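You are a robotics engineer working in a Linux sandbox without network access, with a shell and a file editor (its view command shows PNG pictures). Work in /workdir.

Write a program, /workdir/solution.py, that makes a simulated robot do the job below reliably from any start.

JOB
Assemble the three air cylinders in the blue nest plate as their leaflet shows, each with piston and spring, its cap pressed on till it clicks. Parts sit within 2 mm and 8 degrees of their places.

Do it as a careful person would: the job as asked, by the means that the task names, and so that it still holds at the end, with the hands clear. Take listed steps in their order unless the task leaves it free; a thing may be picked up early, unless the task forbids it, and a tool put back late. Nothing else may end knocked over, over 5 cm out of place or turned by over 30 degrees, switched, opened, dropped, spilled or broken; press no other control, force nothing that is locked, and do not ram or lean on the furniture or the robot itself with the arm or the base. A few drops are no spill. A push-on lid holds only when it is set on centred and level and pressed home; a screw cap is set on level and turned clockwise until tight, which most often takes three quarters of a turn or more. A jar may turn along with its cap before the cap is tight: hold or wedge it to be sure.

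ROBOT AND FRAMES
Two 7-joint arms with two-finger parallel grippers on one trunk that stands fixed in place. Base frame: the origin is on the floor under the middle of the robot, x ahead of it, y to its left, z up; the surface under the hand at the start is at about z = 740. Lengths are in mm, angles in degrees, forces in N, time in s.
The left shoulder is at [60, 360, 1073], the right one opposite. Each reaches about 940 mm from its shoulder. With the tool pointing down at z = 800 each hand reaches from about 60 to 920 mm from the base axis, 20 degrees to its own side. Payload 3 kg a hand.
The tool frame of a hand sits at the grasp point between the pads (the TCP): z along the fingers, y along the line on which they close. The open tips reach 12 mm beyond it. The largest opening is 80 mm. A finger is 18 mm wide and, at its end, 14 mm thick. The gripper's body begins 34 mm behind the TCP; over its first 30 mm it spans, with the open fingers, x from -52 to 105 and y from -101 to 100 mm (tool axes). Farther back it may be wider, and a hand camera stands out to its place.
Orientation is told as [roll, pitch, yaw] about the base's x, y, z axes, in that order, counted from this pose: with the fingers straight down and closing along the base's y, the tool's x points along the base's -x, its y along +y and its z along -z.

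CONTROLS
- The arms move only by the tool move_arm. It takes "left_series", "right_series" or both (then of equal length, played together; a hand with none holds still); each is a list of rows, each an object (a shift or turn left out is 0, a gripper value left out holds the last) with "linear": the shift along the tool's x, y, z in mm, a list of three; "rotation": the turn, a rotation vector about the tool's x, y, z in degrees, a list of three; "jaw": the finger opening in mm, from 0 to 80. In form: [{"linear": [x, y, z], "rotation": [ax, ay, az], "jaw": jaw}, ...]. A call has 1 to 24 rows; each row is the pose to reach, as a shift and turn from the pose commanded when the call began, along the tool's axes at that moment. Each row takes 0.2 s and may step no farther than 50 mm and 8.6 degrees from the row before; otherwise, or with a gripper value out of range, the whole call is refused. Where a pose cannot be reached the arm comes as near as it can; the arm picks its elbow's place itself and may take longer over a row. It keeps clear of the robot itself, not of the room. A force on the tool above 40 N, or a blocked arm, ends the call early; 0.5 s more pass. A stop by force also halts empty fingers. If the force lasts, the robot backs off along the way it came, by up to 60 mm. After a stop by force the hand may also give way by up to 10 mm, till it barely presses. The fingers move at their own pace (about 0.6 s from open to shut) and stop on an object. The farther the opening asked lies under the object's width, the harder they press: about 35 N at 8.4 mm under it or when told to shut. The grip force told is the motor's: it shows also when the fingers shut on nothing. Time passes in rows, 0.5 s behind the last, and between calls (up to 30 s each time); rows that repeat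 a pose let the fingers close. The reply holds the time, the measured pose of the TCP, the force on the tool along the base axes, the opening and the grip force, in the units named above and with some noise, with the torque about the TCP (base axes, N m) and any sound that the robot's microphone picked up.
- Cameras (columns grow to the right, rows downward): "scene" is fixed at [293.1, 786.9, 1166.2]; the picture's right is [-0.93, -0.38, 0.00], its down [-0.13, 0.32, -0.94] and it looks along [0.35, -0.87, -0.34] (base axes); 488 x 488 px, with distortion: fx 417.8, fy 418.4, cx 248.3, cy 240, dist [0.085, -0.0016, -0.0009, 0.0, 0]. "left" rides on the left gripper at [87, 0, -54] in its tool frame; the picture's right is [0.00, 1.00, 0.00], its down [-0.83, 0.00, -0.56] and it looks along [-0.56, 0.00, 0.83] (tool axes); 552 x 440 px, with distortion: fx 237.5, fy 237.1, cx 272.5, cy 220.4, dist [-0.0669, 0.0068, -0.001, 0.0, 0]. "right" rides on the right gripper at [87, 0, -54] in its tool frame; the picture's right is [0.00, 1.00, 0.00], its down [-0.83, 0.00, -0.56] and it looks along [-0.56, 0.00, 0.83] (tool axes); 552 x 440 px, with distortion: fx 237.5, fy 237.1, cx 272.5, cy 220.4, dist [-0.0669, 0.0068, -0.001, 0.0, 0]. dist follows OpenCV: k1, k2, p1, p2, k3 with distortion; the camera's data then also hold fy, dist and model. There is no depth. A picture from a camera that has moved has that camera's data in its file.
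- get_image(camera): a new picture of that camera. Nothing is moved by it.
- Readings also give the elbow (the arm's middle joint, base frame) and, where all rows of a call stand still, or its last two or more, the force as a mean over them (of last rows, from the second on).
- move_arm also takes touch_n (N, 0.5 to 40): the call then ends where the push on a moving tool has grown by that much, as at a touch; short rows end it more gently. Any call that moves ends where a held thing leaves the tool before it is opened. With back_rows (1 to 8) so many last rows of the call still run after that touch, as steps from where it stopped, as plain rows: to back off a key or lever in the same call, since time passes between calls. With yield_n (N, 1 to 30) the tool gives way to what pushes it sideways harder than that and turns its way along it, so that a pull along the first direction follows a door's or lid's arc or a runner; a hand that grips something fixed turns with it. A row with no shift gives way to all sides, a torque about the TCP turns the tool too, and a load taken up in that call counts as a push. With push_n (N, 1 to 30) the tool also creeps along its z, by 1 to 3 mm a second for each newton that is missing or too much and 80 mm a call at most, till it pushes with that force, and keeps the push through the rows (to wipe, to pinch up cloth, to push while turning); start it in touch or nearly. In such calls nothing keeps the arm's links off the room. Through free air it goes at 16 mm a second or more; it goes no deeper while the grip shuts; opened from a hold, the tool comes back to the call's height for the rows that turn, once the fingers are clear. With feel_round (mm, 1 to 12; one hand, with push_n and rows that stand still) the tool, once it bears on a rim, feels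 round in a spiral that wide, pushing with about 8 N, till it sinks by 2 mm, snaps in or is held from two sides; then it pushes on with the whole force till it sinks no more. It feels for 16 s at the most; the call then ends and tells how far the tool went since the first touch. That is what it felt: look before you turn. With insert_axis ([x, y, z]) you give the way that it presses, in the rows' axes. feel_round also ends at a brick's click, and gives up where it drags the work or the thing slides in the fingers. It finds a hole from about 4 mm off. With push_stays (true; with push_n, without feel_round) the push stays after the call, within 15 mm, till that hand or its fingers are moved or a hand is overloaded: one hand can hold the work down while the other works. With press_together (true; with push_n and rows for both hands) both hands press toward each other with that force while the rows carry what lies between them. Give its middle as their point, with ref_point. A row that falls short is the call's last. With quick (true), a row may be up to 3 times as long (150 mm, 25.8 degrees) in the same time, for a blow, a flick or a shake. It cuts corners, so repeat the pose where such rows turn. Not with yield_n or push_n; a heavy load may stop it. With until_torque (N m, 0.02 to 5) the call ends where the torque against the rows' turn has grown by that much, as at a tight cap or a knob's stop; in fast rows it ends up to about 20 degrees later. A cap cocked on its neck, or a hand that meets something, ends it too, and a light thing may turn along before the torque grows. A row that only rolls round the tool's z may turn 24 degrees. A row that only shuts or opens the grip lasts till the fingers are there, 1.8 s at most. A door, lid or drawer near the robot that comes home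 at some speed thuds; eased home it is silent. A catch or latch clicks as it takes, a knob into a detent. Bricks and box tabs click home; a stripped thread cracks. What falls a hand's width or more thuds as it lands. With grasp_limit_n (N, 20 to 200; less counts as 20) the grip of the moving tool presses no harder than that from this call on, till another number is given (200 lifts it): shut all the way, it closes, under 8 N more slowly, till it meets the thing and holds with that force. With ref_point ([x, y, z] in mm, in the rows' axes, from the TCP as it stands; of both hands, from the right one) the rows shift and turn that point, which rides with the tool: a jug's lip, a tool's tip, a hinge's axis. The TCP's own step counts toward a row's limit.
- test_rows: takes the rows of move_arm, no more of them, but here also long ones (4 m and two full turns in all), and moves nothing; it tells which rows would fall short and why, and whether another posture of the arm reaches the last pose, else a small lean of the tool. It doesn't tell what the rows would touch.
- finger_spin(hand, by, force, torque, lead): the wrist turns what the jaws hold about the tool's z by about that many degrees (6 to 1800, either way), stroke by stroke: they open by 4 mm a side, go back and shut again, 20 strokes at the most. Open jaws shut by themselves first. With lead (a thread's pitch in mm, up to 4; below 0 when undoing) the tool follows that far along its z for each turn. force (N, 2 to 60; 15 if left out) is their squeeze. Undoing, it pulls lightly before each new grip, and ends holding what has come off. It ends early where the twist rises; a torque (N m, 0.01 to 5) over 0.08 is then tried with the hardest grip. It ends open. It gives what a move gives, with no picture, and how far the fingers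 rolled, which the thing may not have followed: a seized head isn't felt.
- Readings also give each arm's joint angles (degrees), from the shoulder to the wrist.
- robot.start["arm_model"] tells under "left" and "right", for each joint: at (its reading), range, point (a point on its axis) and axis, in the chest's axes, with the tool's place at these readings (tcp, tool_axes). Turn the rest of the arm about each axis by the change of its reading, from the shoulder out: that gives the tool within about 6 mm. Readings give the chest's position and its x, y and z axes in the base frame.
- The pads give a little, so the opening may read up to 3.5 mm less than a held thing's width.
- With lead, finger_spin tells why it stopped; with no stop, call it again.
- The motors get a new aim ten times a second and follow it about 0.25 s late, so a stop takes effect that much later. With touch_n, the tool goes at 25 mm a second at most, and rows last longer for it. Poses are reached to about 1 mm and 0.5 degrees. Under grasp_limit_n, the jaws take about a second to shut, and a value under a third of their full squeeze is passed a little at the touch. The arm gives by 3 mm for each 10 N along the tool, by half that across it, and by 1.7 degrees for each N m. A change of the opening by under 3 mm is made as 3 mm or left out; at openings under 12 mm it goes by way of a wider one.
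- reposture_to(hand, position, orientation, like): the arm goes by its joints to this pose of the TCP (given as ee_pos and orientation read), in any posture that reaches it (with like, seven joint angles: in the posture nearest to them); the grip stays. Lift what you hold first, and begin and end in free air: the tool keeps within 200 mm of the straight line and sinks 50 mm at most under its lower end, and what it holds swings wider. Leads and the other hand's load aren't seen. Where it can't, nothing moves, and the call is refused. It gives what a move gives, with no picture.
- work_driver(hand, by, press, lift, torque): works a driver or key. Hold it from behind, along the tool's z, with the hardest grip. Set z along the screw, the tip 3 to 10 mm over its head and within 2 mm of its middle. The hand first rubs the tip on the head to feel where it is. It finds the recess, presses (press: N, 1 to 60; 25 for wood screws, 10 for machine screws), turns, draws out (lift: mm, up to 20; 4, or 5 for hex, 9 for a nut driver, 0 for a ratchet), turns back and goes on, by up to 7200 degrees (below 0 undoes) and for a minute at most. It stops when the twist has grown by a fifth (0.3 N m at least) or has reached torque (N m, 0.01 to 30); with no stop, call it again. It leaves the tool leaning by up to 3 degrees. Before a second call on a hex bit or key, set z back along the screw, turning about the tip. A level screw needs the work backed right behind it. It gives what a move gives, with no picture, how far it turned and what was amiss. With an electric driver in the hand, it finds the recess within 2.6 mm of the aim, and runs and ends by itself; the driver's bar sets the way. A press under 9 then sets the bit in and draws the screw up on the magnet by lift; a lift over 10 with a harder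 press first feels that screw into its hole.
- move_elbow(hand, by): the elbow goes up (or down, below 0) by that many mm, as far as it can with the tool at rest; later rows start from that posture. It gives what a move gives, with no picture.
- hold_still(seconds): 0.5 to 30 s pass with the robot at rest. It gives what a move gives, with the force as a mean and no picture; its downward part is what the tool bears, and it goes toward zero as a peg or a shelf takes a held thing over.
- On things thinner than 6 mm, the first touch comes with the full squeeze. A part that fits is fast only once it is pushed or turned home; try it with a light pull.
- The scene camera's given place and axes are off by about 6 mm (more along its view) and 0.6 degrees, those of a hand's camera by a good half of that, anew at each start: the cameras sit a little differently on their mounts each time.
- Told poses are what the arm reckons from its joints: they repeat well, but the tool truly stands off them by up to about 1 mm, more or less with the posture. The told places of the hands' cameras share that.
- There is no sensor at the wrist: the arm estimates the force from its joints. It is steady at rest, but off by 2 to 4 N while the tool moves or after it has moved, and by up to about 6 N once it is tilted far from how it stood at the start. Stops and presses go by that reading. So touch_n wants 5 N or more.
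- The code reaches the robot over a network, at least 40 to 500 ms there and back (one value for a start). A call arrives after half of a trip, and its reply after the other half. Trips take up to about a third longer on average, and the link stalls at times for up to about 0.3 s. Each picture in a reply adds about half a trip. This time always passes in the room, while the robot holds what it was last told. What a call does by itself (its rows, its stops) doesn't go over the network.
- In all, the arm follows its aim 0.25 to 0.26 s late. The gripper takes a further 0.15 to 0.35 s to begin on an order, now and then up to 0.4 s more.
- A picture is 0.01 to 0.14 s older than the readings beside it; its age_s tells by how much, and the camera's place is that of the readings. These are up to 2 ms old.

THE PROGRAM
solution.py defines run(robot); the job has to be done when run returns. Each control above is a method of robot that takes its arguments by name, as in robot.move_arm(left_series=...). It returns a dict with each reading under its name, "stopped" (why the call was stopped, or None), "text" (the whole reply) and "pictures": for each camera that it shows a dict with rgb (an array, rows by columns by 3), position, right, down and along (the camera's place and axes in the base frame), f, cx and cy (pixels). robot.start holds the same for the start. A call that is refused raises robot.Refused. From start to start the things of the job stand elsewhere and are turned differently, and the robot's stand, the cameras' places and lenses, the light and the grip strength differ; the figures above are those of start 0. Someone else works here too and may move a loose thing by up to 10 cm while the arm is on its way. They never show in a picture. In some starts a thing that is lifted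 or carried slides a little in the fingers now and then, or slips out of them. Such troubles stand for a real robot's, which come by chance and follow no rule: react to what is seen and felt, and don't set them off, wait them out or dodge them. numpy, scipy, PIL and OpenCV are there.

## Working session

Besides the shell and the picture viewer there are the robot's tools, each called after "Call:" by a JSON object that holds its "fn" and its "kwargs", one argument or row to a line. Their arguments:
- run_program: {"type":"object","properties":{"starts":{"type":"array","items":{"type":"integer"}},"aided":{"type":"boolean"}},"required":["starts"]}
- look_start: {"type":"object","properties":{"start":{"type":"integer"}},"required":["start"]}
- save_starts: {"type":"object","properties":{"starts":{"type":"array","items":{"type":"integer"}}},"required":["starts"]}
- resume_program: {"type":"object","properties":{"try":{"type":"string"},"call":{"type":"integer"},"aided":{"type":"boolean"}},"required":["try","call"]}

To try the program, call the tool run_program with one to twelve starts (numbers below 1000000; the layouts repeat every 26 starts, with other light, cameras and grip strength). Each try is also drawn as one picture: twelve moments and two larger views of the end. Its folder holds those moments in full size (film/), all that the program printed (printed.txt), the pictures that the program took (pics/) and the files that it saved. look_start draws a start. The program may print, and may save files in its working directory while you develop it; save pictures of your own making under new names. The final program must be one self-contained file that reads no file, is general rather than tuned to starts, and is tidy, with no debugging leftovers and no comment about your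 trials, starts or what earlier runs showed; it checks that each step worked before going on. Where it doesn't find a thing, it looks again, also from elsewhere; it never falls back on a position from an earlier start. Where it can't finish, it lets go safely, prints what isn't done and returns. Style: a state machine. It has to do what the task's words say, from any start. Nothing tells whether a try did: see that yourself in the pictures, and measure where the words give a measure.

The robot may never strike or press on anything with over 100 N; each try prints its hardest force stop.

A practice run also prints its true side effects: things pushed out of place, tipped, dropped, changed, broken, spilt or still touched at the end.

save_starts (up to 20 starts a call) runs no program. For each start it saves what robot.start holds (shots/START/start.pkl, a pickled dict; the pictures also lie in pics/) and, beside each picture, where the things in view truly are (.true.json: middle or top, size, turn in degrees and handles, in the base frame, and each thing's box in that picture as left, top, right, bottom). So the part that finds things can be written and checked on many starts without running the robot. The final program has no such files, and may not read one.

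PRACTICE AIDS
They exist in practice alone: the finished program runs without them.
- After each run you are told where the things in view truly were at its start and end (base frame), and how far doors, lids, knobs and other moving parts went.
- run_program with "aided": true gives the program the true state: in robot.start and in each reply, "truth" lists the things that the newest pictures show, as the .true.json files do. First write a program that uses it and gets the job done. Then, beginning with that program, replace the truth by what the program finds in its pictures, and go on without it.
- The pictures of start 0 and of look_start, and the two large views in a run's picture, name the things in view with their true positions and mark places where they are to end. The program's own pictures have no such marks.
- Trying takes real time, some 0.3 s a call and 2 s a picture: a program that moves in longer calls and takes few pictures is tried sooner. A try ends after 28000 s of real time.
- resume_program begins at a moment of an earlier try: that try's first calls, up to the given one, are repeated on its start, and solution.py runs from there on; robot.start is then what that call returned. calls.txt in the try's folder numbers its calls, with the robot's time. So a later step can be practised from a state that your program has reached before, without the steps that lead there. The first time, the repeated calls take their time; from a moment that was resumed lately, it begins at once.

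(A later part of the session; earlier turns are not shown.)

```bash
cd /workdir; cat src/a_head.py src/b_view.py src/c_plate.py
```

```text
"""Assembles three air cylinders in their nest plate, in the order that the leaflet shows.

All lengths are in mm, angles in degrees and forces in N, in the robot's base frame.
"""
from collections import Counter
from dataclasses import dataclass
from functools import cached_property

import cv2
import numpy as np
from scipy.spatial.transform import Rotation

TABLE = 740.0
UP = np.array([0.0, 0.0, 1.0])


def unit(v):
    return v / np.maximum(np.linalg.norm(v, axis=-1, keepdims=True), 1e-9)


def direction(angle):
    return np.array([np.cos(np.radians(angle)), np.sin(np.radians(angle)), 0.0])


def bearing(v):
    return float(np.degrees(np.arctan2(v[1], v[0])))


def wrap(angle):
    return (angle + 180.0) % 360.0 - 180.0


def flat_distance(a, b):
    return float(np.hypot(a[0] - b[0], a[1] - b[1]))


def at_height(p, z):
    return np.array([p[0], p[1], z], float)


def turn(rotvec):
    return Rotation.from_rotvec(rotvec, degrees=True).as_matrix()


def tool_axes(orientation):
    return Rotation.from_euler("xyz", orientation, degrees=True).as_matrix() @ np.diag([-1.0, 1.0, -1.0])


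# ---------------------------------------------------------------- pictures

CAMERA_PLACE = np.array([86.7, 0.0, -53.7])


class Mount:
    """Corrections to a hand camera's told pose: a shift in the tool frame, a turn, and a change of height."""

    def __init__(self):
        self.value = np.zeros(7)


class View:
    """A hand camera's picture with the pose that it was taken from."""

    def __init__(self, picture, axes, opening, mount):
        self.picture, self.axes, self.opening, self.mount = picture, axes, opening, mount
        told = np.array([picture["right"], picture["down"], picture["along"]]).T
        self.told_axes = Rotation.from_matrix(told).as_matrix()
        self.rgb = np.ascontiguousarray(picture["rgb"][..., :3])
        self.clear = self.clear_of_hand()

    @cached_property
    def smooth(self):
        return cv2.GaussianBlur(self.rgb.astype(np.float32), (0, 0), 0.6)

    @cached_property
    def grain(self):
        """Per pixel, the direction of an edge there as a doubled angle, fading where contrast is weak."""
        return edge_field(cv2.GaussianBlur(np.log(self.rgb.astype(np.float32) + 25), (0, 0), 0.9), 0.022)

    @property
    def tcp(self):
        return self.picture["position"] - self.axes @ CAMERA_PLACE + self.mount.value[6] * UP

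    @property
    def eye(self):
        return self.tcp + self.axes @ (CAMERA_PLACE + self.mount.value[:3])

    def project(self, points):
        q = (points - self.eye) @ (self.told_axes @ turn(self.mount.value[3:6]))
        depth = np.maximum(q[..., 2], 1.0)
        x, y = np.clip(q[..., 0] / depth, -2, 2), np.clip(q[..., 1] / depth, -2, 2)
        pic = self.picture
        k1, k2, p1, p2, k3 = pic.get("dist", np.zeros(5))
        r2 = x * x + y * y
        gain = 1 + r2 * (k1 + r2 * (k2 + r2 * k3))
        u = pic["f"] * (x * gain + 2 * p1 * x * y + p2 * (r2 + 2 * x * x)) + pic["cx"]
        v = pic.get("fy", pic["f"]) * (y * gain + p1 * (r2 + 2 * y * y) + 2 * p2 * x * y) + pic["cy"]
        return np.stack([u, v], -1)

    def clear_of_hand(self):
        """The mask of the pixels that neither the fingers nor the palm hide."""
        mask = np.zeros(self.rgb.shape[:2], np.uint8)
        mask[3:-3, 3:-3] = 1
        for side in (-1, 1):
            corners = [(x, side * (self.opening / 2 + y), z) for x in (-11, 12)
                       for y, z in ((-1.5, 14), (17, 14), (-1.5, -12), (32, -34), (5, -34))]
            uv = self.project(self.tcp + np.array(corners) @ self.axes.T)
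            cv2.fillConvexPoly(mask, cv2.convexHull(np.round(uv).astype(np.int32)), 0)
        palm = self.project(self.tcp + self.axes @ [30.0, 0.0, -32.0])
        mask[int(palm[1]) - 20:] = 0
        return mask

    def hide(self, points, margin):
        """Takes the outline of a body with these corners out of the mask."""
        hull = cv2.convexHull(np.round(self.project(points)).astype(np.int32))
        cv2.fillConvexPoly(self.clear, hull, 0)
        cv2.polylines(self.clear, [hull], True, 0, 2 * margin)

    def sees(self, uv):
        rows, columns = self.clear.shape
        u = np.clip(np.round(uv[..., 0]).astype(int), 0, columns - 1)
        v = np.clip(np.round(uv[..., 1]).astype(int), 0, rows - 1)
        return self.clear[v, u] > 0

    def sees_around(self, point, radius):
        return self.sees(self.project(point + radius * np.array([direction(a) for a in range(0, 360, 90)]))).all()

    def slant(self, point):
        """The angle between the plumb line and the line of sight to a point."""
        return np.degrees(np.arctan2(flat_distance(self.eye, point), self.eye[2] - point[2]))

    def colour(self, points):
        """The typical colour of those of the points that are in view."""
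        uv = self.project(points)
        colours = sample(self.rgb, uv)[self.sees(uv)]
        return np.median(colours, 0) + 1.0 if len(colours) else np.ones(3)


def sample(image, uv, how=cv2.INTER_LINEAR):
    """Reads an image at an array of pixel places of any shape."""
    grid = uv.astype(np.float32).reshape(-1, uv.shape[-2], 2)
    out = cv2.remap(image, grid, None, how, borderMode=cv2.BORDER_REPLICATE)
    return out.reshape(uv.shape[:-1] + image.shape[2:])


def level_grid(low, high, z, step):
    """Points of a level plane; x grows along the columns and y along the rows."""
    x, y = np.meshgrid(np.arange(low[0], high[0], step), np.arange(low[1], high[1], step))
    return np.stack([x, y, np.full_like(x, z)], -1)


def from_above(views, grid, convert=lambda image: image):
    """Puts pictures together on a level plane, each where it looks down most steeply.

    `convert` is applied to each of them first; it takes and gives an image with channels.
    """
    total, weights = 0.0, 1e-9
    for view in views:
        uv = view.project(grid)
        steepness = (view.eye[2] - grid[0, 0, 2]) / np.linalg.norm(grid - view.eye, axis=-1)
        weight = (view.sees(uv) * steepness ** 16)[..., None]
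        total, weights = total + convert(sample(view.smooth, uv)) * weight, weights + weight
    return (total / weights).astype(np.float32)


def stand_out(image):
    """From 0 where an image of the table looks like its surroundings to 1 where something stands out."""
    ground = cv2.medianBlur(image.astype(np.uint8), 31)
    return np.clip((np.abs(np.log((image + 25) / (ground + 25.0))).max(2, keepdims=True) - 0.08) / 0.2, 0, 1)


def peaks(score, least):
    return (score > least) & (score >= cv2.dilate(score, np.ones((9, 9), np.uint8)))


def edge_field(image, faint):
    gx, gy = (cv2.Sobel(image, cv2.CV_32F, dx, 1 - dx, scale=1 / 8) for dx in (1, 0))
    xx, xy, yy = ((a * b).sum(2) for a, b in ((gx, gx), (gx, gy), (gy, gy)))
    return np.dstack([xx - yy, 2 * xy]) / (xx + yy + faint ** 2)[..., None]


def edge_pixels(view, points, tangents):
    """Projects model edges; gives their pixels and their normals in the picture."""
    uv = view.project(points)
    along = unit(view.project(points + 0.3 * tangents) - uv)
    return uv, np.stack([-along[..., 1], along[..., 0]], -1)


def find_edges(view, points, tangents, reach):
    """Seeks the picture's edge within `reach` pixels of each model point.

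    Gives the pixels found, the normals, and weights from 0 (no edge there) to 1.
    """
    uv, normal = edge_pixels(view, points, tangents)
    along = np.stack([normal[:, 1], -normal[:, 0]], -1)
    steps = np.arange(-reach - 2.0, reach + 2.01, 0.5)
    line = uv[:, None] + steps[None, :, None] * normal[:, None]
    profile = np.mean([sample(view.smooth, line + k * along[:, None], cv2.INTER_CUBIC) for k in (-1, 0, 1)], 0)
    slope = np.linalg.norm(profile[:, 3:] - profile[:, :-3], axis=2)
    place = (steps[3:] + steps[:-3]) / 2
    crests = (slope[:, 1:-1] >= slope[:, :-2]) & (slope[:, 1:-1] > slope[:, 2:])
    best = 1 + np.argmax(crests * slope[:, 1:-1] * np.exp(-0.5 * (place[1:-1] / reach) ** 2), 1)
    row = np.arange(len(uv))
    before, top, after = slope[row, best - 1], slope[row, best], slope[row, best + 1]
    shift = place[best] + 0.25 * np.clip((after - before) / np.maximum(2 * top - before - after, 1e-6), -1, 1)
    contrast = top / (profile.mean((1, 2)) + 25.0)
    weight = contrast ** 2 / (contrast ** 2 + 0.08 ** 2) * crests.any(1) * view.sees(uv)
    return uv + shift[:, None] * normal, normal, weight


def fit_edges(views, model, start, spread, reaches):
    """Fits parameters so that a model's edges lie on those of the pictures.

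    `model(parameters, k)` gives the edge points and tangents for the k-th view; `spread` tells how
    far each parameter may be off at the start. Gives the parameters and, for each view, the share
    of the visible model edges that the picture bears out.
    """
    start, spread = np.array(start, float), np.array(spread, float)
    value = start.copy()

    def gaps(x):
        return np.concatenate([view.project(model(x, k)[0]) for k, view in enumerate(views)]) - pixels

    for reach in reaches:
        found = [find_edges(view, *model(value, k), reach) for k, view in enumerate(views)]
        pixels, normals, weights = (np.concatenate(column) for column in zip(*found))
        gap = np.sum(gaps(value) * normals, 1)
        slopes = np.stack([np.sum(gaps(value + d) * normals, 1) - gap for d in 0.01 * np.eye(len(value))], 1) / 0.01
        step = np.zeros(len(value))
        for scale in np.geomspace(reach, max(0.35, reach / 4), 6):
            trust = 4 * weights / (1 + ((gap + slopes @ step) / scale) ** 2) ** 2
            step = -np.linalg.solve(slopes.T * trust @ slopes + np.diag(spread ** -2),
                                    slopes.T @ (trust * gap) + (value - start) / spread ** 2)
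        value = value + step
    borne = np.split(weights * (np.abs(np.sum(gaps(value) * normals, 1)) < 0.9), len(views))
    return value, np.array([b.sum() / max(view.sees(f[0]).sum(), 0.3 * len(b))
                            for view, b, f in zip(views, borne, found)])


# ---------------------------------------------------------------- the nest plate

PLATE_HALF = np.array([96.0, 38.0])
PLATE_TOP = TABLE + 18.0
POCKET_RADIUS = 20.4
POCKETS = {"red": (-62.0, 5.0), "silver": (0.0, 5.0), "black": (62.0, 5.0)}
LABEL = (-93.4, -36.15, 93.4, -19.9)
RED_MARK = (-89.0, -32.9, -77.7, -23.2)
BLACK_MARK = (35.1, -32.8, 46.5, -23.3)


def box_edges(x0, y0, x1, y1, step):
    corners = np.array([(x0, y0, 0), (x1, y0, 0), (x1, y1, 0), (x0, y1, 0)], float)
    rows = []
    for a, b in zip(corners, np.roll(corners, -1, 0)):
        length = np.linalg.norm(b - a)
        way = (b - a) / length
        rows += [np.r_[a + s * way, way] for s in np.linspace(2, length - 2, max(4, int(length / step)))]
    return np.array(rows)


def ring_edges(centre, radius, angles):
    out = np.stack([np.cos(np.radians(angles)), np.sin(np.radians(angles)), 0.0 * angles], -1)
    return np.hstack([centre + radius * out, np.cross(UP, out)])


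@dataclass
class Plate:
    """The plate's pose: the middle of its top face, and the bearing from the red to the black pocket."""
    centre: np.ndarray
    yaw: float

    def pocket(self, colour):
        return self.centre + turn(self.yaw * UP) @ np.r_[POCKETS[colour], 0.0]

    def local(self, points):
        return (points - self.centre) @ turn(self.yaw * UP)

    def gap(self, points):
        """How far points lie outside the plate, seen from above."""
        return np.linalg.norm(np.maximum(np.abs(self.local(points)[..., :2]) - PLATE_HALF, 0), axis=-1)

    @property
    def body(self):
        return self.centre + level_grid(-PLATE_HALF, PLATE_HALF + 1, 0.0, 4.0).reshape(-1, 3) @ turn(self.yaw * UP).T

    def edges(self, local):
        axes = turn(self.yaw * UP)
        return self.centre + local[:, :3] @ axes.T, local[:, 3:] @ axes.T


def plate_edges(empty):
    """The edges of the plate's top face in its own frame, with the rims of the empty pockets."""
    edges = [box_edges(*LABEL, 4), box_edges(*RED_MARK, 3), box_edges(*BLACK_MARK, 3)]
    edges += [ring_edges(np.r_[POCKETS[c], 0.0], POCKET_RADIUS, np.arange(0.0, 360, 9)) for c in empty]
    return np.vstack(edges)


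def label_pattern(yaw, step):
    """How the plate's label and the blue around it look from above, and the mask of both."""
    grid = level_grid((-106, -106), (106.1, 106.1), 0.0, step) @ turn(yaw * UP)

    def inside(x0, y0, x1, y1):
        return (grid[..., 0] > x0) & (grid[..., 0] < x1) & (grid[..., 1] > y0) & (grid[..., 1] < y1)

    pattern = np.empty(grid.shape, np.float32)
    pattern[:] = (65, 90, 115)
    pattern[inside(*LABEL)] = (220, 215, 205)
    for x0, x1 in ((-74, -47), (-13, 24), (49, 87)):
        pattern[inside(x0, -32, x1, -24)] = (140, 137, 130)
    pattern[inside(*RED_MARK)] = (210, 60, 45)
    pattern[inside(*BLACK_MARK)] = (45, 45, 45)
    return cv2.GaussianBlur(pattern, (0, 0), 0.8), inside(-96, -39, 96, -13).astype(np.float32)


def seek_plate(views, low, high):
    """Finds the plate by its label within a rectangle of the table; gives None if it isn't there."""
    step = 3.0
    grid = level_grid(np.array(low) - 106, np.array(high) + 106, PLATE_TOP, step)
    mosaic = cv2.GaussianBlur(from_above(views, grid), (0, 0), 0.5)
    mosaic += np.random.default_rng(0).normal(0, 4, grid.shape).astype(np.float32)
    matches = []
    for yaw in np.arange(-180.0, 180.0, 3.0):
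        pattern, mask = label_pattern(yaw, step)
        score = np.nan_to_num(cv2.matchTemplate(mosaic, pattern, cv2.TM_CCOEFF_NORMED, mask=mask))
        _, best, _, (column, row) = cv2.minMaxLoc(score)
        matches.append((best, yaw, grid[row, column] + [106, 106, 0]))
    best, yaw, centre = max(matches, key=lambda match: match[0])
    return Plate(centre, yaw) if best > 0.55 else None


def fit_plate(view, guess, empty, reaches=(6, 3, 1.5)):
    """Refines the plate's pose in one picture; also gives how well the picture bears it out."""
    local = plate_edges(empty)
    value, support = fit_edges([view], lambda x, _: Plate(x[:3], x[3]).edges(local),
                               np.r_[guess.centre, guess.yaw], np.array([10, 10, 1.0, 10]), reaches)
    return Plate(value[:3], value[3]), support[0]


def calibrate(views, guess, empty):
    """Fits a camera's mount to pictures of the plate from several sides; gives the plate and the support.

    Each picture may be a little off by itself, as the arm's reckoning is.
    """
    mount, local = views[0].mount, plate_edges(empty)

    def model(x, k):
        mount.value = x[:7]
        own = x[10 + 4 * k:14 + 4 * k]
        return Plate(at_height(x[7:9], PLATE_TOP) + own[:3], x[9] + own[3]).edges(local)

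    value = np.r_[np.zeros(7), guess.centre[:2], guess.yaw, np.zeros(4 * len(views))]
    spread = np.r_[4, 4, 4, 0.4, 0.4, 0.4, 1, 10, 10, 10, np.tile([0.25, 0.25, 0.25, 0.15], len(views))]
    value, support = fit_edges(views, model, value, spread, (12, 12, 8, 5, 3, 2, 1.5))
    mount.value = value[:7]
    steady = np.abs(value[10:]).max() < 1.5
    return Plate(at_height(value[7:9], PLATE_TOP), value[9]), support * steady
```

```bash
cd /workdir; cat src/d_parts.py
```

```text
# ---------------------------------------------------------------- the parts

@dataclass(frozen=True)
class Shape:
    """A round part that stands upright. Heights count from its foot."""
    tiers: tuple        # its body as stacked cylinders: (radius, lowest, highest)
    rings: tuple        # its round edges: (radius, height, first angle, last angle), 0 degrees facing away
    walls: tuple        # its straight edges: (radius, lowest, highest)
    face: tuple         # where its colour shows: (radius, height)
    likely: float       # the least score at which a picture may be showing it
    tips: float = 0.0   # how far down the fingertips reach when they hold it

    @property
    def radius(self):
        return max(tier[0] for tier in self.tiers)

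    @property
    def height(self):
        return self.tiers[-1][2]

    @property
    def width(self):
        """Its width where it is held."""
        return 2.0 * self.tiers[-1][0]

    @cached_property
    def body(self):
        """Points on its surface."""
        return np.vstack([ring_edges(z * UP, r, np.arange(0.0, 360, 15 if r > 10 else 45))[:, :3]
                          for radius, low, high in self.tiers for r in (radius, radius / 2)
                          for z in np.linspace(low, high, 2 + int((high - low) / 8))])


def piston_shape(radius):
    return Shape(((radius, 0, 6), (4, 6, 38)), ((radius, 6.0, -180, 180), (2.9, 38.0, -80, 80)), ((4.0, 9, 35),),
                 (radius - 2, 6), 0.64, 25.0)


HOUSING = Shape(((20, 0, 25),), ((19.8, 24.8, -180, 180), (13.6, 24.8, -180, 180)), ((20.0, 3, 23),), (17, 25), 0.7, 11.5)
CAP = Shape(((20, 0, 11.6),), ((19.8, 11.5, -180, 180), (4.5, 11.6, -180, 180)), (), (12, 11.6), 0.75, 6.0)
SPRING = Shape(((6.4, 0, 11.5),), ((6.2, 11.0, -100, 100), (4.6, 11.0, 100, 260), (6.2, 0.8, 110, 250)),
               ((6.2, 1, 11),), (5.5, 10), 0.3, 4.5)
POCKET = Shape(((20.4, 0, 8),), ((20.4, 8.0, -180, 180),), (), (12, 0), 0.5)
SHAPES = {"red": HOUSING, "silver": HOUSING, "black": HOUSING, "cap": CAP,
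          "white": piston_shape(10), "brass": piston_shape(8), "spring": SPRING}


@dataclass(eq=False)
class Part:
    kind: str
    foot: np.ndarray
    score: float = 1.0

    @property
    def shape(self):
        return SHAPES[self.kind]


def colour_fits(kind, colour):
    red, blue, light = colour[0] / colour[1], colour[2] / colour[1], colour.mean()
    grey = 0.75 < red < 1.5 and 0.68 < blue < 1.2
    return {"red": red > 1.8 and blue > 0.5, "cap": blue > 1.25 and red < 0.8, "brass": red > 1.05 and blue < 0.62,
            "black": grey and light < 85, "silver": grey and light > 80, "white": grey and light > 80,
            "spring": grey}[kind]


def face_colour(view, shape, foot):
    radius, z = shape.face
    return view.colour(ring_edges(foot + z * UP, radius, np.arange(0.0, 360, 10))[:, :3])


def outline(shape, toward):
    """The edges that a camera sees of an upright part, from its foot; `toward` leads from there to the camera."""
    away, reach = bearing(-toward), max(np.hypot(*toward[:2]), 1e-3)
    edges = []
    for radius, z, first, last in shape.rings:
        count = max(6, int((last - first) / 360 * (12 + 2.4 * radius)))
        ring = ring_edges(z * UP, radius, away + first + (np.arange(count) + 0.5) * (last - first) / count)
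        rod, _, top = shape.tiers[-1]
        if rod < radius and z < top:
            beyond, beside = (ring[:, :3] @ direction(away + a) for a in (0, 90))
            shadow = rod + 1 + reach * (top - z) / max(toward[2] - top, 1.0)
            ring = ring[(beyond < 0) | (np.abs(beside) > rod + 1.5) | (beyond > shadow)]
        edges.append(ring)
    for radius, low, high in shape.walls:
        if reach > radius + 2:
            count = int(min((high - low) * reach / np.linalg.norm(toward) / 1.6, 14))
            for side in (-1, 1):
                foot = radius * direction(away + 180 + side * np.degrees(np.arccos(radius / reach)))
                edges += [np.r_[foot + z * UP, UP][None] for z in np.linspace(low, high, count)]
    return np.vstack(edges)


def outline_scores(view, shape, feet):
    """How well the picture's edges follow a part's outline at each of some nearby places (-1 to 1)."""
    middle = feet.mean(0)
    edges = outline(shape, view.eye - middle)
    _, normal = edge_pixels(view, middle + edges[:, :3], edges[:, 3:])
    doubled = np.stack([normal[:, 0] ** 2 - normal[:, 1] ** 2, 2 * normal[:, 0] * normal[:, 1]], -1)
    uv = view.project(feet[:, None] + edges[:, :3])
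    seen = view.sees(uv)
    fit = np.sum(sample(view.grain, uv) * doubled, -1) * seen
    return fit.sum(1) / np.maximum(seen.sum(1), 0.5 * len(edges))


def coil_scores(view, feet):
    """How much each place shows a spring's dark core within a glinting rim (-1 to 1)."""
    def light(radius, z):
        ring = ring_edges(z * UP, radius, np.arange(0.0, 360, 15))[:, :3]
        return np.log(sample(view.smooth, view.project(feet[:, None] + ring)).mean(-1) + 25)

    core, rim, around = light(1.2, 6), light(5.3, 10.5), light(10, 7)
    glint = np.percentile(rim, 90, axis=1) - np.median(around, axis=1)
    return np.clip(np.minimum(rim.mean(1) - core.mean(1), 4 * glint - 0.2), -1, 1)


def best_place(views, shape, guess, reach, step):
    """The foot point within `reach` of a guess at which a part fits the pictures best, and its score."""
    feet = level_grid(guess[:2] - reach, guess[:2] + reach + 0.01, guess[2], step).reshape(-1, 3)
    scores = [outline_scores(view, shape, feet) for view in views]
    if shape is SPRING:
        scores = [0.6 * score + 0.4 * coil_scores(view, feet) for view, score in zip(views, scores)]
    scores = np.average(scores, 0, [np.cos(np.radians(view.slant(guess))) ** 8 for view in views])
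    return feet[np.argmax(scores)], float(scores.max())


def locate(view, shape, guess, reach):
    """The exact foot point of an upright part that stands within `reach` of a guess, and its score."""
    foot, score = best_place([view], shape, guess, reach, 0.5)
    edges = outline(shape, view.eye - foot)
    place, _ = fit_edges([view], lambda x, _: (at_height(x, foot[2]) + edges[:, :3], edges[:, 3:]),
                         foot[:2], (1.0, 1.0), (2.5, 2, 1.5))
    return at_height(place, foot[2]), score


def round_spots(view, shape, low, high):
    """Foot points at which the picture shows circles like a part's."""
    z = shape.rings[0][1]
    grid = level_grid(np.maximum(low, view.eye[:2] - 230) - 25, np.minimum(high, view.eye[:2] + 230) + 25,
                      TABLE + z, 1.0)
    if min(grid.shape[:2]) < 50:
        return []
    uv = view.project(grid)
    image = cv2.GaussianBlur(np.log(sample(view.smooth, uv) + 25), (0, 0), 0.7)
    edges = edge_field(image, 0.022) * view.sees(uv)[..., None]
    y, x = np.mgrid[-23:24, -23:24]
    ring = sum(np.exp(-0.5 * ((np.hypot(x, y) - r) / 0.6) ** 2) / r for r, h, *_ in shape.rings if abs(h - z) < 1)
    score = sum(cv2.filter2D(edges[..., k], -1, ring * wave(2 * np.arctan2(y, x)) / ring.sum())
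                for k, wave in enumerate((np.cos, np.sin)))
    return [at_height(p, TABLE) for p in grid[peaks(score, 0.33)]]


def dark_specks(image):
    """How much darker each place of an image of the table (1.5 mm a pixel) is than a ring close around it."""
    radius = 1.5 * np.hypot(*np.mgrid[-5:6, -5:6])
    inner, outer = radius < 2.5, (radius > 4.4) & (radius < 7.5)
    return cv2.filter2D(np.log(image.mean(2) + 25), -1, outer / outer.sum() - inner / inner.sum())[..., None]


def small_blobs(image):
    """How much each place of an image of the table (1.5 mm a pixel) is like a small thing on bare ground."""
    radius = 1.5 * np.hypot(*np.mgrid[-12:13, -12:13])
    inner, outer = radius < 5.5, (radius > 12) & (radius < 18)
    return cv2.filter2D(stand_out(image), -1, inner / inner.sum() - outer / outer.sum())[..., None]


def find_parts(views, low, high, is_open):
    """The upright parts that the pictures show within a rectangle, where `is_open` allows them to stand."""
    grid = level_grid(np.array(low) - 30, np.array(high) + 30, TABLE + 6, 1.5)
    cues = from_above(views, grid, lambda image: np.dstack([dark_specks(image), small_blobs(image)]))
    small = [at_height(p, TABLE) for p in grid[peaks(cues[..., 0], 0.12) | peaks(cues[..., 1], 0.3)]]
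    round_ones = {shape: [p for view in views for p in round_spots(view, shape, low, high)]
                  for shape in (HOUSING, CAP, SHAPES["white"])}
    parts = []
    for kinds in (("cap",), ("red", "black", "silver"), ("white",), ("brass",), ("spring",)):
        shape = SHAPES[kinds[0]]
        tried, found = [], []
        for spot in round_ones.get(shape, []) + (small if shape.radius < 15 else []):
            inside = np.all(spot[:2] > low) and np.all(spot[:2] < high) and is_open(spot)
            near = [view for view in views if inside and view.sees_around(spot + 6 * UP, shape.radius / 2)]
            if not near or any(flat_distance(spot, other) < 3 for other in tried):
                continue
            tried.append(spot)
            near = sorted(near, key=lambda view: view.slant(spot))[:3]
            foot, score = best_place(near, shape, spot, 5, 1.0)
            colour = face_colour(near[0], shape, foot)
            found += [Part(kind, foot, score) for kind in kinds if colour_fits(kind, colour)][:1]
        for part in sorted(found, key=lambda part: -part.score):
            apart = all(flat_distance(part.foot, p.foot) > part.shape.radius + p.shape.radius - 1 for p in parts)
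            if apart and part.score > shape.likely:
                parts.append(part)
    return parts


# ---------------------------------------------------------------- the leaflet

@dataclass
class Leaflet:
    """The leaflet leans back from its lower edge: the middle of that edge, and the bearing away from the robot."""
    foot: np.ndarray
    yaw: float

    def covers(self, point):
        beyond, beside, _ = (point - self.foot) @ turn(self.yaw * UP)
        return beyond > -4 and abs(beside) < 225

    @cached_property
    def body(self):
        """Points on its face; higher up they go on to both sides, where more may stand in the same row."""
        points = [(0.55 * up - 7, beside, up) for up in range(0, 280, 14) for beside in range(-700, 701, 14)
                  if abs(beside) < 230 or up > 110]
        return self.foot + np.array(points) @ turn(self.yaw * UP).T


def find_leaflet(views):
    """Finds the leaflet's lower edge: the longest straight step from dark to white across the table's far side."""
    step = 4.0
    grid = level_grid((660, -560), (1000, 660), TABLE, step)
    white = np.log(from_above(views, grid).min(2) + 25)
    matches = []
    for yaw in np.arange(-16.0, 16.1, 1.0):
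        beyond, beside, _ = np.moveaxis(level_grid((-88, -216), (88.1, 216.1), 0.0, step) @ turn(yaw * UP), -1, 0)
        kernel = np.sign(beyond) * (np.abs(beyond) < 20) * (np.abs(beside) < 210)
        score = cv2.filter2D(white, -1, kernel / np.abs(kernel).sum(), borderType=cv2.BORDER_REPLICATE)
        _, best, _, (column, row) = cv2.minMaxLoc(score[50:-50, 10:-10])
        matches.append((best, yaw, grid[row + 50, column + 10]))
    best, yaw, foot = max(matches, key=lambda match: match[0])
    return Leaflet(foot, yaw)
```

```bash
cd /workdir; cat src/e_hand.py src/f_bench.py
```

```text
# ---------------------------------------------------------------- the hands

class Slipped(Exception):
    """The part that a hand held has left it."""


class Blocked(Exception):
    """A hand did not get where it was sent."""


@dataclass(frozen=True, eq=False)
class Pose:
    """A tool pose. The camera trails behind the bearing `yaw`; the fingers lean ahead by `lean`."""
    position: np.ndarray
    yaw: float
    lean: float = 0.0

    @cached_property
    def axes(self):
        return tool_axes((0.0, -self.lean, self.yaw))

    def moved(self, shift):
        return Pose(self.position + shift, self.yaw, self.lean)

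    def raised(self, z):
        return self.moved(max(z - self.position[2], 0.0) * UP)

    def toward(self, other, share):
        return Pose(self.position + share * (other.position - self.position),
                    self.yaw + share * (other.yaw - self.yaw), self.lean + share * (other.lean - self.lean))

    def clearance(self, opening, points):
        """The least distance between the hand and these points."""
        pad = opening / 2
        boxes = np.array([[(-10, pad, -8), (10, pad + 16, 12)],         # fingertips
                          [(-11, pad, -34), (11, pad + 27, -8)],        # finger roots
                          [(-32, 0, -110), (32, 102, -34)],             # body
                          [(-52, 0, -110), (0, 50, -34)],               # its back
                          [(0, 0, -110), (108, 20, -45)],               # camera
                          [(-70, 0, -300), (70, 90, -110)]])            # wrist
        local = (points - self.position) @ self.axes
        local[:, 1] = np.abs(local[:, 1])
        local = local[np.all(np.abs(local[:, :2]) < 150, 1)]
        gaps = np.maximum(boxes[:, None, 0] - local, local - boxes[:, None, 1]).clip(0)
        return np.linalg.norm(gaps, axis=-1).min(initial=40.0)


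class Hand:
    """One arm with its gripper and camera. Places are told as its camera reckons them."""

    def __init__(self, robot, side):
        self.robot, self.side = robot, side
        self.shoulder = np.array([60.0, 360.0 if side == "left" else -360.0, 1073.0])
        self.park = Pose(np.array([330.0, self.shoulder[1] * 560 / 360, 960.0]), 0.0)
        self.mount = Mount()
        self.reply = robot.start
        self.bias = np.zeros(3)
        self.load = None
        self.clicked = False
        self.aim, self.aim_axes = self.position, self.axes
        self.pose = Pose(self.position, self.read("orientation")[2], -self.read("orientation")[1])

    def read(self, name):
        return np.array(self.reply[f"{self.side}_{name}"], float)

    @property
    def position(self):
        return self.read("ee_pos") + self.bias

    @property
    def axes(self):
        return tool_axes(self.read("orientation"))

    @property
    def opening(self):
        return float(self.read("grip_width"))

    @property
    def foot(self):
        """Where the foot of the held part is."""
        return self.position + self.axes @ self.load.grip

    def facing(self, point):
        return bearing(point - self.shoulder)

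    def reaches(self, pose):
        """Whether the wrist stays within the arm's length and its last joint within range."""
        flange = self.shoulder - (pose.position - 210 * pose.axes[:, 2])
        along = flange @ pose.axes[:, 2]
        stretch = np.hypot(along, np.linalg.norm(flange - along * pose.axes[:, 2]) - 88)
        return stretch < 708 and abs(pose.yaw - self.facing(pose.position)) < 101 and abs(pose.yaw) < 130

    def send(self, rows, **options):
        self.reply = self.robot.move_arm(**{f"{self.side}_series": rows}, **options)
        heard = [line for line in self.reply["text"].splitlines() if line.startswith("heard")]
        self.clicked |= any(word in line for line in heard for word in ("snap", "click"))
        if self.load and self.opening < self.load.width - 3.5:
            raise Slipped
        return not self.reply["stopped"]

    def move(self, goal, stride=35.0, rests=1, **options):
        """Goes straight to a pose; gives False if a touch ended the move early."""
        start = Pose(self.aim, self.pose.yaw, self.pose.lean)
        turning = np.hypot(goal.yaw - start.yaw, goal.lean - start.lean)
        count = int(max(np.linalg.norm(goal.position - start.position) / stride, turning / 7.0)) + 1
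        way = [start.toward(goal, (k + 1) / count) for k in range(count)] + [goal] * rests
        for first in range(0, len(way), 24):
            poses = way[first:first + 24]
            rows = [{"linear": ((pose.position - self.aim) @ self.aim_axes).tolist(),
                     "rotation": Rotation.from_matrix(self.aim_axes.T @ pose.axes).as_rotvec(degrees=True).tolist()}
                    for pose in poses]
            through = False
            try:
                through = self.send(rows, **options)
            finally:
                if through:
                    self.pose, self.aim, self.aim_axes = poses[-1], poses[-1].position, poses[-1].axes
                else:
                    self.take_stock()
            if not through:
                return False
        return True

    def take_stock(self):
        """Takes the measured pose for the commanded one."""
        _, pitch, yaw = self.read("orientation")
        if np.degrees(Rotation.from_matrix(self.aim_axes.T @ self.axes).magnitude()) > 0.8:
            self.aim_axes = self.axes
            self.pose = Pose(self.position, yaw, -pitch)
        self.aim = self.position
        self.pose = Pose(self.aim, self.pose.yaw, self.pose.lean)

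    def go(self, goal, **options):
        """Goes through free air to a pose and makes sure that it is there."""
        for _ in range(4):
            self.move(goal, **options)
            twist = np.degrees(Rotation.from_matrix(goal.axes.T @ self.axes).magnitude())
            if np.linalg.norm(self.position - goal.position) < 1.5 and twist < 0.8:
                return
            if np.linalg.norm(self.read("ft_force")) > 20 or "its limit" in (self.reply["stopped"] or ""):
                break
            self.take_stock()
        raise Blocked

    def rise(self, z):
        if self.position[2] < z - 2:
            self.go(self.pose.raised(z), stride=15.0)

    def set_jaws(self, opening):
        self.send([{"jaw": float(opening)}])

    def look(self):
        picture = self.robot.get_image(camera=self.side)["pictures"][self.side]
        view = View(picture, self.axes, self.opening, self.mount)
        change = view.tcp - self.position
        self.bias, self.aim = self.bias + change, self.aim + change
        return view


# ---------------------------------------------------------------- what is on the table

AREA = np.array([290.0, -480.0]), np.array([910.0, 600.0])
SAFE_HEIGHT = TABLE + 60.0
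HOUSING_SEAT = PLATE_TOP - 8.0


@dataclass(frozen=True)
class Step:
    """One part's way into one cylinder. Heights are those of the part's foot."""
    colour: str
    kind: str
    gates: tuple        # where it has to pass a rim or a rod's tip
    release: float      # where the fingers let it go
    seat: float         # where it ends up

    def __str__(self):
        return {"white": "piston", "brass": "piston", self.colour: "housing"}.get(self.kind, self.kind)


def leaflet_steps():
    top, floor = HOUSING_SEAT + HOUSING.height, HOUSING_SEAT + 3
    rod_tip = floor + SHAPES["white"].height
    return ([Step(c, c, (PLATE_TOP,), HOUSING_SEAT, HOUSING_SEAT) for c in POCKETS]
            + [Step(c, "brass" if c == "black" else "white", (top - 4,), floor, floor) for c in POCKETS]
            + [Step(c, "spring", (rod_tip,), top - 2, floor + 6) for c in POCKETS]
            + [Step(c, "cap", (rod_tip, top), top - 3.3, top - 3.5) for c in POCKETS])


def grasp_pose(shape, foot, yaw, lean):
    """The pose in which the pads hold a part that stands at this foot point."""
    depth = shape.height - shape.tips
    pinch = foot + (shape.height - depth / 2 + 4.5 * np.sin(np.radians(abs(lean)))) * UP
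    return Pose(pinch - (12 - depth / 2) * Pose(foot, yaw, lean).axes[:, 2], yaw, lean)


class Bench:
    """The plate, the leaflet and the parts, and the poses that keep a hand clear of them."""

    def __init__(self):
        self.plate = self.leaflet = None
        self.parts, self.done = [], []
        self.grid = level_grid(*AREA, TABLE + 3, 1.5)
        self.clutter = np.ones(self.grid.shape[:2], np.float32)

    @property
    def empty_pockets(self):
        return [colour for colour in POCKETS if all(step.colour != colour for step in self.done)]

    def is_open(self, point):
        return self.plate.gap(point) > 4 and not self.leaflet.covers(point)

    def note(self, views, low, high):
        """Takes anew from these pictures what stands within a rectangle."""
        low, high = np.maximum(low, AREA[0]), np.minimum(high, AREA[1])
        self.parts = [part for part in self.parts if np.any(part.foot[:2] < low) or np.any(part.foot[:2] > high)]
        self.parts += find_parts(views, low, high, self.is_open)
        (c0, r0), (c1, r1) = (np.round((corner - AREA[0]) / 1.5).astype(int) for corner in (low, high))
        self.clutter[r0:r1, c0:c1] = from_above(views, self.grid[r0:r1, c0:c1], stand_out)[..., 0]

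    def obstacles(self, but=None):
        """Points on everything that is known, but for one loose part or one cylinder with the plate under it."""
        bodies = [self.leaflet.body] + [part.foot + part.shape.body for part in self.parts if part is not but]
        bodies += [at_height(self.plate.pocket(step.colour), step.seat) + SHAPES[step.kind].body
                   for step in self.done if step.colour != but]
        return np.vstack(bodies + ([] if but in POCKETS else [self.plate.body]))

    def grasp(self, hand, shape, foot, leans, but=None, view=None):
        """The pose with most room for the open hand around a part; None if there is none."""
        opening, obstacles, best = shape.width + 12, self.obstacles(but), []
        for lean in leans:
            for swing in np.arange(-100.0, 101, 10):
                pose = grasp_pose(shape, foot, hand.facing(foot) + swing, lean)
                room = pose.clearance(opening, obstacles) if hand.reaches(pose) else 0.0
                if room > 2:
                    cost = abs(swing) / 100 + lean / 8 + 4 * max(1 - room / 10, 0)
                    best.append((cost + (3 * self.underfoot(view, pose, opening) if view else 0), pose))
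        return min(best, key=lambda choice: choice[0])[1] if best else None

    @staticmethod
    def underfoot(view, pose, opening):
        """How much stands out in a picture where the open fingers would come down (0 to 1)."""
        grid = level_grid((-45, -75), (45, 75), 0.0, 1.5)
        clutter = stand_out(sample(view.smooth, view.project(
            at_height(pose.position, TABLE + 8) + grid @ turn(pose.yaw * UP).T)))[..., 0]
        beside = np.abs(grid[..., 1]) - opening / 2
        return clutter[(np.abs(grid[..., 0]) < 12) & (beside > 0) & (beside < 18)].mean()

    def viewpoint(self, hand, point, z, yaw, lean=0.0, slant=17.0, opening=80.0, swings=True):
        """The pose with the TCP at z or above from which the camera sees a point most nearly at this slant."""
        choices = []
        for swing in np.arange(-100.0, 101, 10) if swings else [0.0]:
            camera = Pose(point, yaw + swing, lean).axes @ CAMERA_PLACE
            for rise in (0.0, 20.0, 45.0):
                for more in np.arange(0.0, 46.0 - slant, 4.0):
                    back = (z + rise + camera[2] - point[2]) * np.tan(np.radians(slant + more))
                    position = at_height(point - back * direction(yaw + swing) - camera, z + rise)
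                    choices.append((more + 0.12 * abs(swing) + 0.15 * rise, Pose(position, yaw + swing, lean)))
        obstacles = self.obstacles()
        obstacles = obstacles[obstacles[:, 2] > SAFE_HEIGHT - 5]
        return next((pose for _, pose in sorted(choices, key=lambda choice: choice[0])
                     if hand.reaches(pose) and pose.clearance(opening, obstacles) > 10), None)

    def bare_spots(self, near):
        """Places on the table with nothing around them, the roomy and the near ones first."""
        room = 1.5 * cv2.distanceTransform((cv2.blur(self.clutter, (5, 5)) < 0.3).astype(np.uint8), cv2.DIST_L2, 5)
        spots, room = self.grid[::10, ::10].reshape(-1, 3) - 3 * UP, room[::10, ::10].ravel()
        room = np.minimum(room + 25, self.plate.gap(spots))
        for part in self.parts:
            room = np.minimum(room, np.linalg.norm(spots - part.foot, axis=1) - part.shape.radius)
        inside = (spots[:, 0] > 350) & (spots[:, 0] < self.leaflet.foot[0] - 110) & (np.abs(spots[:, 1]) < 380)
        cost = np.linalg.norm(spots[:, :2] - near[:2], axis=1) - 5 * np.minimum(room, 80)
        return [spots[k] for k in np.argsort(cost) if inside[k] and room[k] > 50]
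```

```bash
cd /workdir; cat src/g_job.py
```

```text
# ---------------------------------------------------------------- the job

LEANS = (0.0, 8.0, 14.0, 20.0, 25.0)
NUDGES = [np.zeros(3)] + [radius * direction(angle) for radius, count in ((0.7, 6), (1.4, 8))
                          for angle in np.linspace(0, 360, count, endpoint=False)]


@dataclass
class Load:
    """A part in a hand."""
    kind: str
    width: float        # the opening that it was gripped at
    grip: np.ndarray    # its foot in the tool frame
    seen: np.ndarray    # the same, as the hand's camera showed it right after the grasp
    score: float

    @property
    def shape(self):
        return SHAPES[self.kind]


class Job:
    """The state machine. Each state is a method that gives the next state, or None at the end."""

    def __init__(self, robot):
        self.hands = [Hand(robot, side) for side in ("left", "right")]
        self.hand = self.hands[0]
        self.bench = Bench()
        self.steps = leaflet_steps()
        self.tries = Counter()
        self.views, self.dismissed = [], []
        self.part = self.leans = self.plan = self.target = self.trouble = None

    @property
    def step(self):
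        return self.steps[len(self.bench.done)]

    def run(self):
        state = self.survey
        while state:
            try:
                state = state()
            except Slipped:
                state = self.let_go_of_nothing
            except Blocked:
                state = self.back_off

    def worn_out(self, what, limit):
        """Counts a try at the present step; tells whether there have been too many."""
        self.tries[what, len(self.bench.done)] += 1
        return self.tries[what, len(self.bench.done)] > limit

    def fail(self, trouble):
        self.trouble = trouble
        return self.finish

    # -- getting about

    def use(self, hand):
        """Makes this the working hand, with the other one out of its way."""
        for other in self.hands:
            if other is not hand and flat_distance(other.position, other.park.position) > 10:
                self.hand = other
                self.travel(other.park)
        self.hand = hand

    def carrying_height(self):
        hand = self.hand
        return SAFE_HEIGHT + (hand.position[2] - hand.foot[2] if hand.load else 15.0)

    def travel(self, goal, rests=1):
        """Takes the hand to a pose high above the parts, by a way that keeps off the leaflet."""
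        hand, leaflet = self.hand, self.bench.leaflet
        hand.rise(self.carrying_height())
        start, way = hand.pose, [goal]
        if leaflet and any(start.toward(goal, share).clearance(80, leaflet.body) < 5
                           for share in np.linspace(0.1, 0.9, 17)):
            way = [pose.moved(min(leaflet.foot[0] - 130 - pose.position[0], 0) * direction(0))
                   for pose in (start, goal)] + way
        for pose in way:
            hand.go(pose, rests=rests, stride=25.0 if hand.load else 40.0)

    def look_from(self, pose, rests=2):
        self.travel(pose, rests)
        return self.hand.look()

    def hide_load(self, view):
        load = self.hand.load
        if load:
            view.hide(view.tcp + view.axes @ load.grip + load.shape.body, 6)
        return view

    def look_over(self, points):
        """Pictures from high above each of these places that the working hand can get near."""
        hand = self.hand
        poses = [self.bench.viewpoint(hand, at_height(p, TABLE), 885.0, hand.facing(p), slant=6.0) for p in points]
        return [self.hide_load(self.look_from(pose)) for pose in poses if pose]

    def look_around(self, centre):
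        return self.look_over([centre + shift for shift in [0 * UP] + [95 * direction(a) for a in (45, 135, 225, 315)]])

    # -- states that find things

    def survey(self):
        """Looks over the whole table and finds the leaflet and the plate."""
        if self.worn_out("survey", 3):
            return self.fail("the nest plate was not found")
        shift = 30.0 * (self.tries["survey", 0] - 1)
        self.views = []
        for hand, lanes in zip(self.hands, ((470, 300, 130), (-380, -210, -40))):
            self.use(hand)
            hand.set_jaws(80)
            for k, y in enumerate(lanes):
                for x in (450, 600, 750)[::-1 if k % 2 else 1]:
                    self.views.append(self.look_from(Pose(np.array([x - shift, y, 890.0 + shift]), 0.0), rests=1))
        self.bench.leaflet = find_leaflet(self.views)
        self.bench.plate = seek_plate(self.views, *AREA)
        return self.take_bearings if self.bench.plate else self.survey

    def take_bearings(self):
        """Looks at the far side of the table, calibrates both cameras on the plate, and finds the parts."""
        bench, first_seen = self.bench, self.bench.plate
        for hand, lanes in zip(self.hands[::-1], ((-60, -200, -340), (440, 320, 200, 80))):
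            self.use(hand)
            self.views += self.look_over([np.array([bench.leaflet.foot[0] - 70, y, TABLE]) for y in lanes])
            if not any(self.calibrate_camera() for _ in range(3)):
                return self.survey
        bench.plate, plate = first_seen, bench.plate
        bench.note(self.views, *AREA)
        bench.plate = plate
        return self.choose

    def calibrate_camera(self):
        hand, bench = self.hand, self.bench
        centre = bench.plate.centre
        ahead = hand.facing(centre)
        stations = ((70, 0, 20, 0, 850), (0, 0, 20, 70, 850), (0, -22, 10, 0, 850), (0, 0, 30, 0, 820),
                    (0, 22, 60, 0, 860), (0, 0, 20, -70, 850), (-70, 0, 20, 0, 850), (0, 0, 40, 0, 890))
        for back in np.arange(0.0, 400, 15):
            middle = at_height(centre, 0.25 * back) - back * direction(ahead)
            poses = [Pose(middle + turn((ahead + swing) * UP) @ place, np.clip(ahead + swing, -125, 125), lean)
                     for swing, lean, *place in stations]
            if all(hand.reaches(pose) and pose.clearance(80, bench.leaflet.body) > 15 for pose in poses):
                break
        views = [self.look_from(pose) for pose in poses]
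        plate = seek_plate(views[-1:], centre[:2] - 120, centre[:2] + 120)
        if plate is None:
            return False
        plate, support = calibrate(views, plate, POCKETS)
        bench.plate = plate
        return np.median(support) > 0.6 and flat_distance(plate.centre, centre) < 30

    def search(self):
        """Looks around the place where a part went missing."""
        if self.worn_out("search", 8):
            return self.fail("a part could not be found")
        centre = at_height(self.target, TABLE)
        views = self.look_around(centre)
        if views:
            self.find_plate_in(views, 120)
            self.bench.note(views, centre[:2] - 135, centre[:2] + 135)
        return self.choose

    def search_everywhere(self):
        """Looks over the whole table again, from other places than before."""
        if self.worn_out("everywhere", 2):
            return self.fail("a part could not be found")
        shift = 40.0 * (self.tries["everywhere", len(self.bench.done)] - 1)
        views = []
        for hand, lanes in zip(self.hands, ((510, 370, 230, 90), (-430, -300, -170, -40))):
            self.use(hand)
            hand.set_jaws(80)
            views += self.look_over([np.array([x - shift, y - shift, TABLE]) for k, y in enumerate(lanes)
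                                     for x in (340, 460, 580, 700, 810)[::-1 if k % 2 else 1]])
        self.find_plate_in(views, 300)
        self.bench.note(views, *AREA)
        self.dismissed = []
        return self.choose

    def find_plate_in(self, views, reach):
        bench = self.bench
        plate = seek_plate(views, bench.plate.centre[:2] - reach, bench.plate.centre[:2] + reach)
        if plate:
            view = min(views, key=lambda view: abs(view.slant(plate.centre) - 10) + 90 * (
                not view.sees_around(plate.centre, 40)))
            bench.plate = fit_plate(view, plate, bench.empty_pockets)[0]
        return plate is not None

    # -- states that fetch a part

    def seat(self):
        return at_height(self.bench.plate.pocket(self.step.colour), self.step.release)

    def fitting_pose(self, hand, leans):
        return self.bench.grasp(hand, SHAPES[self.step.kind], self.seat(), leans, but=self.step.colour)

    def choose(self):
        """Picks the part and the hand for the next step."""
        bench = self.bench
        if len(bench.done) == len(self.steps):
            return self.finish
        if self.worn_out("step", 20):
            return self.fail("it failed too often")
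        choices = []
        for hand in self.hands:
            fitting = self.fitting_pose(hand, LEANS[:2])
            for part in bench.parts:
                if part.kind != self.step.kind or any(flat_distance(part.foot, p) < 6 for p in self.dismissed):
                    continue
                direct = fitting and bench.grasp(hand, part.shape, part.foot, [fitting.lean], but=part)
                grasp = direct or bench.grasp(hand, part.shape, part.foot, LEANS, but=part)
                if grasp:
                    cost = (300 * (not direct) + 40 * grasp.lean + 60 * (hand is not self.hand)
                            + 0.5 * flat_distance(part.foot, hand.shoulder) + 20000 * max(0.6 - part.score, 0))
                    choices.append((cost, hand, part, [grasp.lean] if direct else LEANS, grasp))
        if not choices:
            return self.search_everywhere
        _, hand, self.part, self.leans, self.plan = min(choices, key=lambda choice: choice[0])
        self.use(hand)
        return self.inspect_part

    def inspect_part(self):
        """Looks at the chosen part from close by, for its exact place and the best way to take it."""
        hand, bench, part = self.hand, self.bench, self.part
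        self.target = part.foot
        for _ in range(2):
            pose = bench.viewpoint(hand, part.foot + part.shape.rings[0][1] * UP, SAFE_HEIGHT + 15, self.plan.yaw)
            if pose is None:
                break
            view = self.look_from(pose)
            foot, score = locate(view, part.shape, part.foot, 7)
            least = part.shape.likely + (0.25 - 0.01 * max(view.slant(foot) - 22, 0)) * (part.kind == "spring")
            if score < least or not colour_fits(part.kind, face_colour(view, part.shape, foot)):
                bench.parts.remove(part)
                self.dismissed.append(part.foot)
                return self.search if part.score > 0.6 else self.choose
            part.foot, part.score = foot, max(score, 0.7)
            plan, self.plan = self.plan, bench.grasp(hand, part.shape, foot, self.leans, but=part, view=view)
            if self.plan is None:
                return self.choose
            if abs(self.plan.yaw - plan.yaw) < 35:
                break
        return self.grasp

    def lower(self, place, heights, tip=lambda hand: hand.foot):
        """Brings the held part's foot down to each height in turn, steering it onto the plumb line through a place.

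        Gives False if something was touched on the way.
        """
        hand = self.hand
        trim = np.zeros(3)
        for z in heights:
            drop = tip(hand)[2] - z
            goal = Pose(hand.aim + at_height(place, z) - tip(hand), hand.pose.yaw, hand.pose.lean)
            if not hand.move(goal, stride=1.5 if drop < 25 else 5.0, rests=1, touch_n=6):
                return False
        return True

    def grasp(self):
        """Takes the part, and notes how it sits in the fingers."""
        hand, part, plan = self.hand, self.part, self.plan
        self.travel(plan.raised(SAFE_HEIGHT + 15))
        hand.set_jaws(part.shape.width + 12)
        z = plan.position[2]
        if not self.lower(plan.position, (z + 5, z + 2, z), lambda hand: hand.position):
            self.bench.parts.remove(part)
            return self.search
        hand.set_jaws(0)
        view = hand.look()
        seen, score = locate(view, part.shape, part.foot, 3)
        self.bench.parts.remove(part)
        if abs(hand.opening - part.shape.width + 1) > 2.5:
            hand.set_jaws(part.shape.width + 12)
            return self.search
        across = view.axes[:, 1]
        foot = part.foot + across * np.clip((seen - view.tcp) @ across, -0.7, 0.7) - across * (
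            (part.foot - view.tcp) @ across)
        hand.load = Load(part.kind, hand.opening, (foot - view.tcp) @ view.axes, (seen - view.tcp) @ view.axes, score)
        hand.rise(self.carrying_height())
        return self.carry

    def sits_as_before(self, view):
        """Whether the held part is still where it was in the fingers."""
        load = self.hand.load
        expected = view.tcp + view.axes @ load.seen
        foot, score = locate(view, load.shape, expected, 5)
        return flat_distance(foot, expected) < 0.8 and score > load.score - 0.25

    def carry(self):
        """Takes the part to the plate, and finds the exact place that it goes to."""
        hand, bench, step = self.hand, self.bench, self.step
        self.plan = self.fitting_pose(hand, [hand.pose.lean]) if hand.pose.lean < LEANS[2] else None
        seat = at_height(self.seat(), HOUSING_SEAT)
        shape = POCKET if step.kind in POCKETS else HOUSING
        pose = self.plan and bench.viewpoint(hand, seat + shape.height * UP, self.carrying_height(), self.plan.yaw,
                                             self.plan.lean, opening=hand.opening, swings=False)
        if pose is None:
            return self.set_down
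        view = self.look_from(pose)
        if not self.sits_as_before(view):
            return self.set_down
        plate, support = fit_plate(self.hide_load(view), bench.plate, bench.empty_pockets)
        if support < 0.5 or flat_distance(plate.pocket(step.colour), seat) > 5:
            return self.follow_plate
        bench.plate = plate
        self.target, score = locate(view, shape, at_height(self.seat(), HOUSING_SEAT), 2)
        return self.insert if score > shape.likely else self.follow_plate

    def follow_plate(self):
        """Looks for the plate, which is not where it was."""
        if self.worn_out("plate", 4):
            return self.fail("the plate or a housing in it was not found again")
        views = self.look_around(self.bench.plate.centre)
        if views:
            self.find_plate_in(views, 150)
        return self.carry

    def set_down(self):
        """Stands the held part on a bare spot, from which it can be taken afresh and brought to the plate."""
        hand, bench, load = self.hand, self.bench, self.hand.load
        takers = [other for other in self.hands if self.fitting_pose(other, LEANS[:2])] or [hand]
        spots = [spot for spot in bench.bare_spots(hand.position)
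                 if flat_distance(spot, hand.shoulder) < 720
                 and any(flat_distance(spot, other.shoulder) < 720 for other in takers)]
        for spot in spots[:40]:
            plan = bench.grasp(hand, load.shape, spot, [hand.pose.lean])
            if plan:
                break
        else:
            return self.fail("there is no free place to set a part down")
        self.travel(plan.raised(self.carrying_height()))
        self.lower(spot, (TABLE + 15, TABLE - 6))
        bench.parts.append(Part(load.kind, at_height(hand.foot, TABLE)))
        self.open_and_rise()
        return self.finish if self.trouble else self.choose

    def open_and_rise(self):
        hand = self.hand
        width, hand.load = hand.load.shape.width, None
        hand.set_jaws(width + 12)
        hand.rise(self.carrying_height())

    # -- states that fit a part

    def insert(self):
        """Lowers the part into its place, and feels for the opening where it meets a rim."""
        hand, step = self.hand, self.step
        self.travel(hand.pose.moved(at_height(self.target - hand.foot, 0.0)))
        for nudge in NUDGES:
            heights = [gate + above for gate in step.gates for above in (6.0, 3.5, 1.8)
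                       if gate + above < hand.foot[2] - 0.5]
            if self.lower(self.target + nudge, heights) and nudge is NUDGES[0]:
                self.hover(hand.look())
            self.lower(self.target + nudge, [step.release - 1.0 * (step.kind != "spring")])
            if hand.foot[2] < step.release + 1.8:
                return self.press if step.kind == "cap" else self.release
            hand.move(hand.pose.moved(7.5 * UP))
        hand.rise(self.carrying_height())
        return self.set_down

    def hover(self, view):
        pass

    def press(self):
        """Presses the cap home with the fingertips, on both sides of the rod, until it clicks."""
        hand = self.hand
        top = at_height(hand.foot, self.step.seat + CAP.height)
        hand.clicked = False
        self.open_and_rise()
        hand.set_jaws(15)
        for force in (12, 18, 24, 30):
            self.lower(top, [top[2] + 15, top[2] + 13.5], lambda hand: hand.position)
            hand.move(hand.pose.moved(-16 * UP), stride=1.0, touch_n=force)
            hand.move(hand.pose.moved(5 * UP))
            if hand.clicked:
                return self.check
        return self.fail("the cap does not click")

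    def release(self):
        self.open_and_rise()
        return self.check

    def check(self):
        """Looks whether the part is in its place."""
        hand, step = self.hand, self.step
        pose = self.bench.viewpoint(hand, at_height(self.target, step.seat + 10), SAFE_HEIGHT + 20, hand.pose.yaw)
        view = self.look_from(pose)
        self.bench.done.append(step)
        return self.choose

    # -- states that deal with trouble

    def let_go_of_nothing(self):
        """The part has slipped out."""
        hand = self.hand
        self.target, hand.load = hand.foot, None
        hand.take_stock()
        hand.rise(self.carrying_height())
        hand.set_jaws(80)
        return self.search

    def back_off(self):
        """The hand has met something, or fell short."""
        if self.worn_out("blocked", 4):
            return self.report
        hand = self.hand
        hand.take_stock()
        hand.move(hand.pose.moved(40 * UP + 40 * unit(at_height(hand.shoulder - hand.position, 0.0))))
        if self.bench.plate is None or not self.bench.parts and not self.bench.done:
            return self.survey
        return self.set_down if hand.load else self.choose

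    def finish(self):
        if self.hand.load and not self.worn_out("last set-down", 1):
            return self.set_down
        self.travel(self.hand.park)
        return self.report

    def report(self):
        left = self.steps[len(self.bench.done):]
        if left:
            print(f"Stopped: {self.trouble or 'the arm is blocked'}. Not fitted: "
                  + ", ".join(f"{step} of the {step.colour} cylinder" for step in left))
        else:
            print("All three cylinders are assembled.")


def run(robot):
    Job(robot).run()
```

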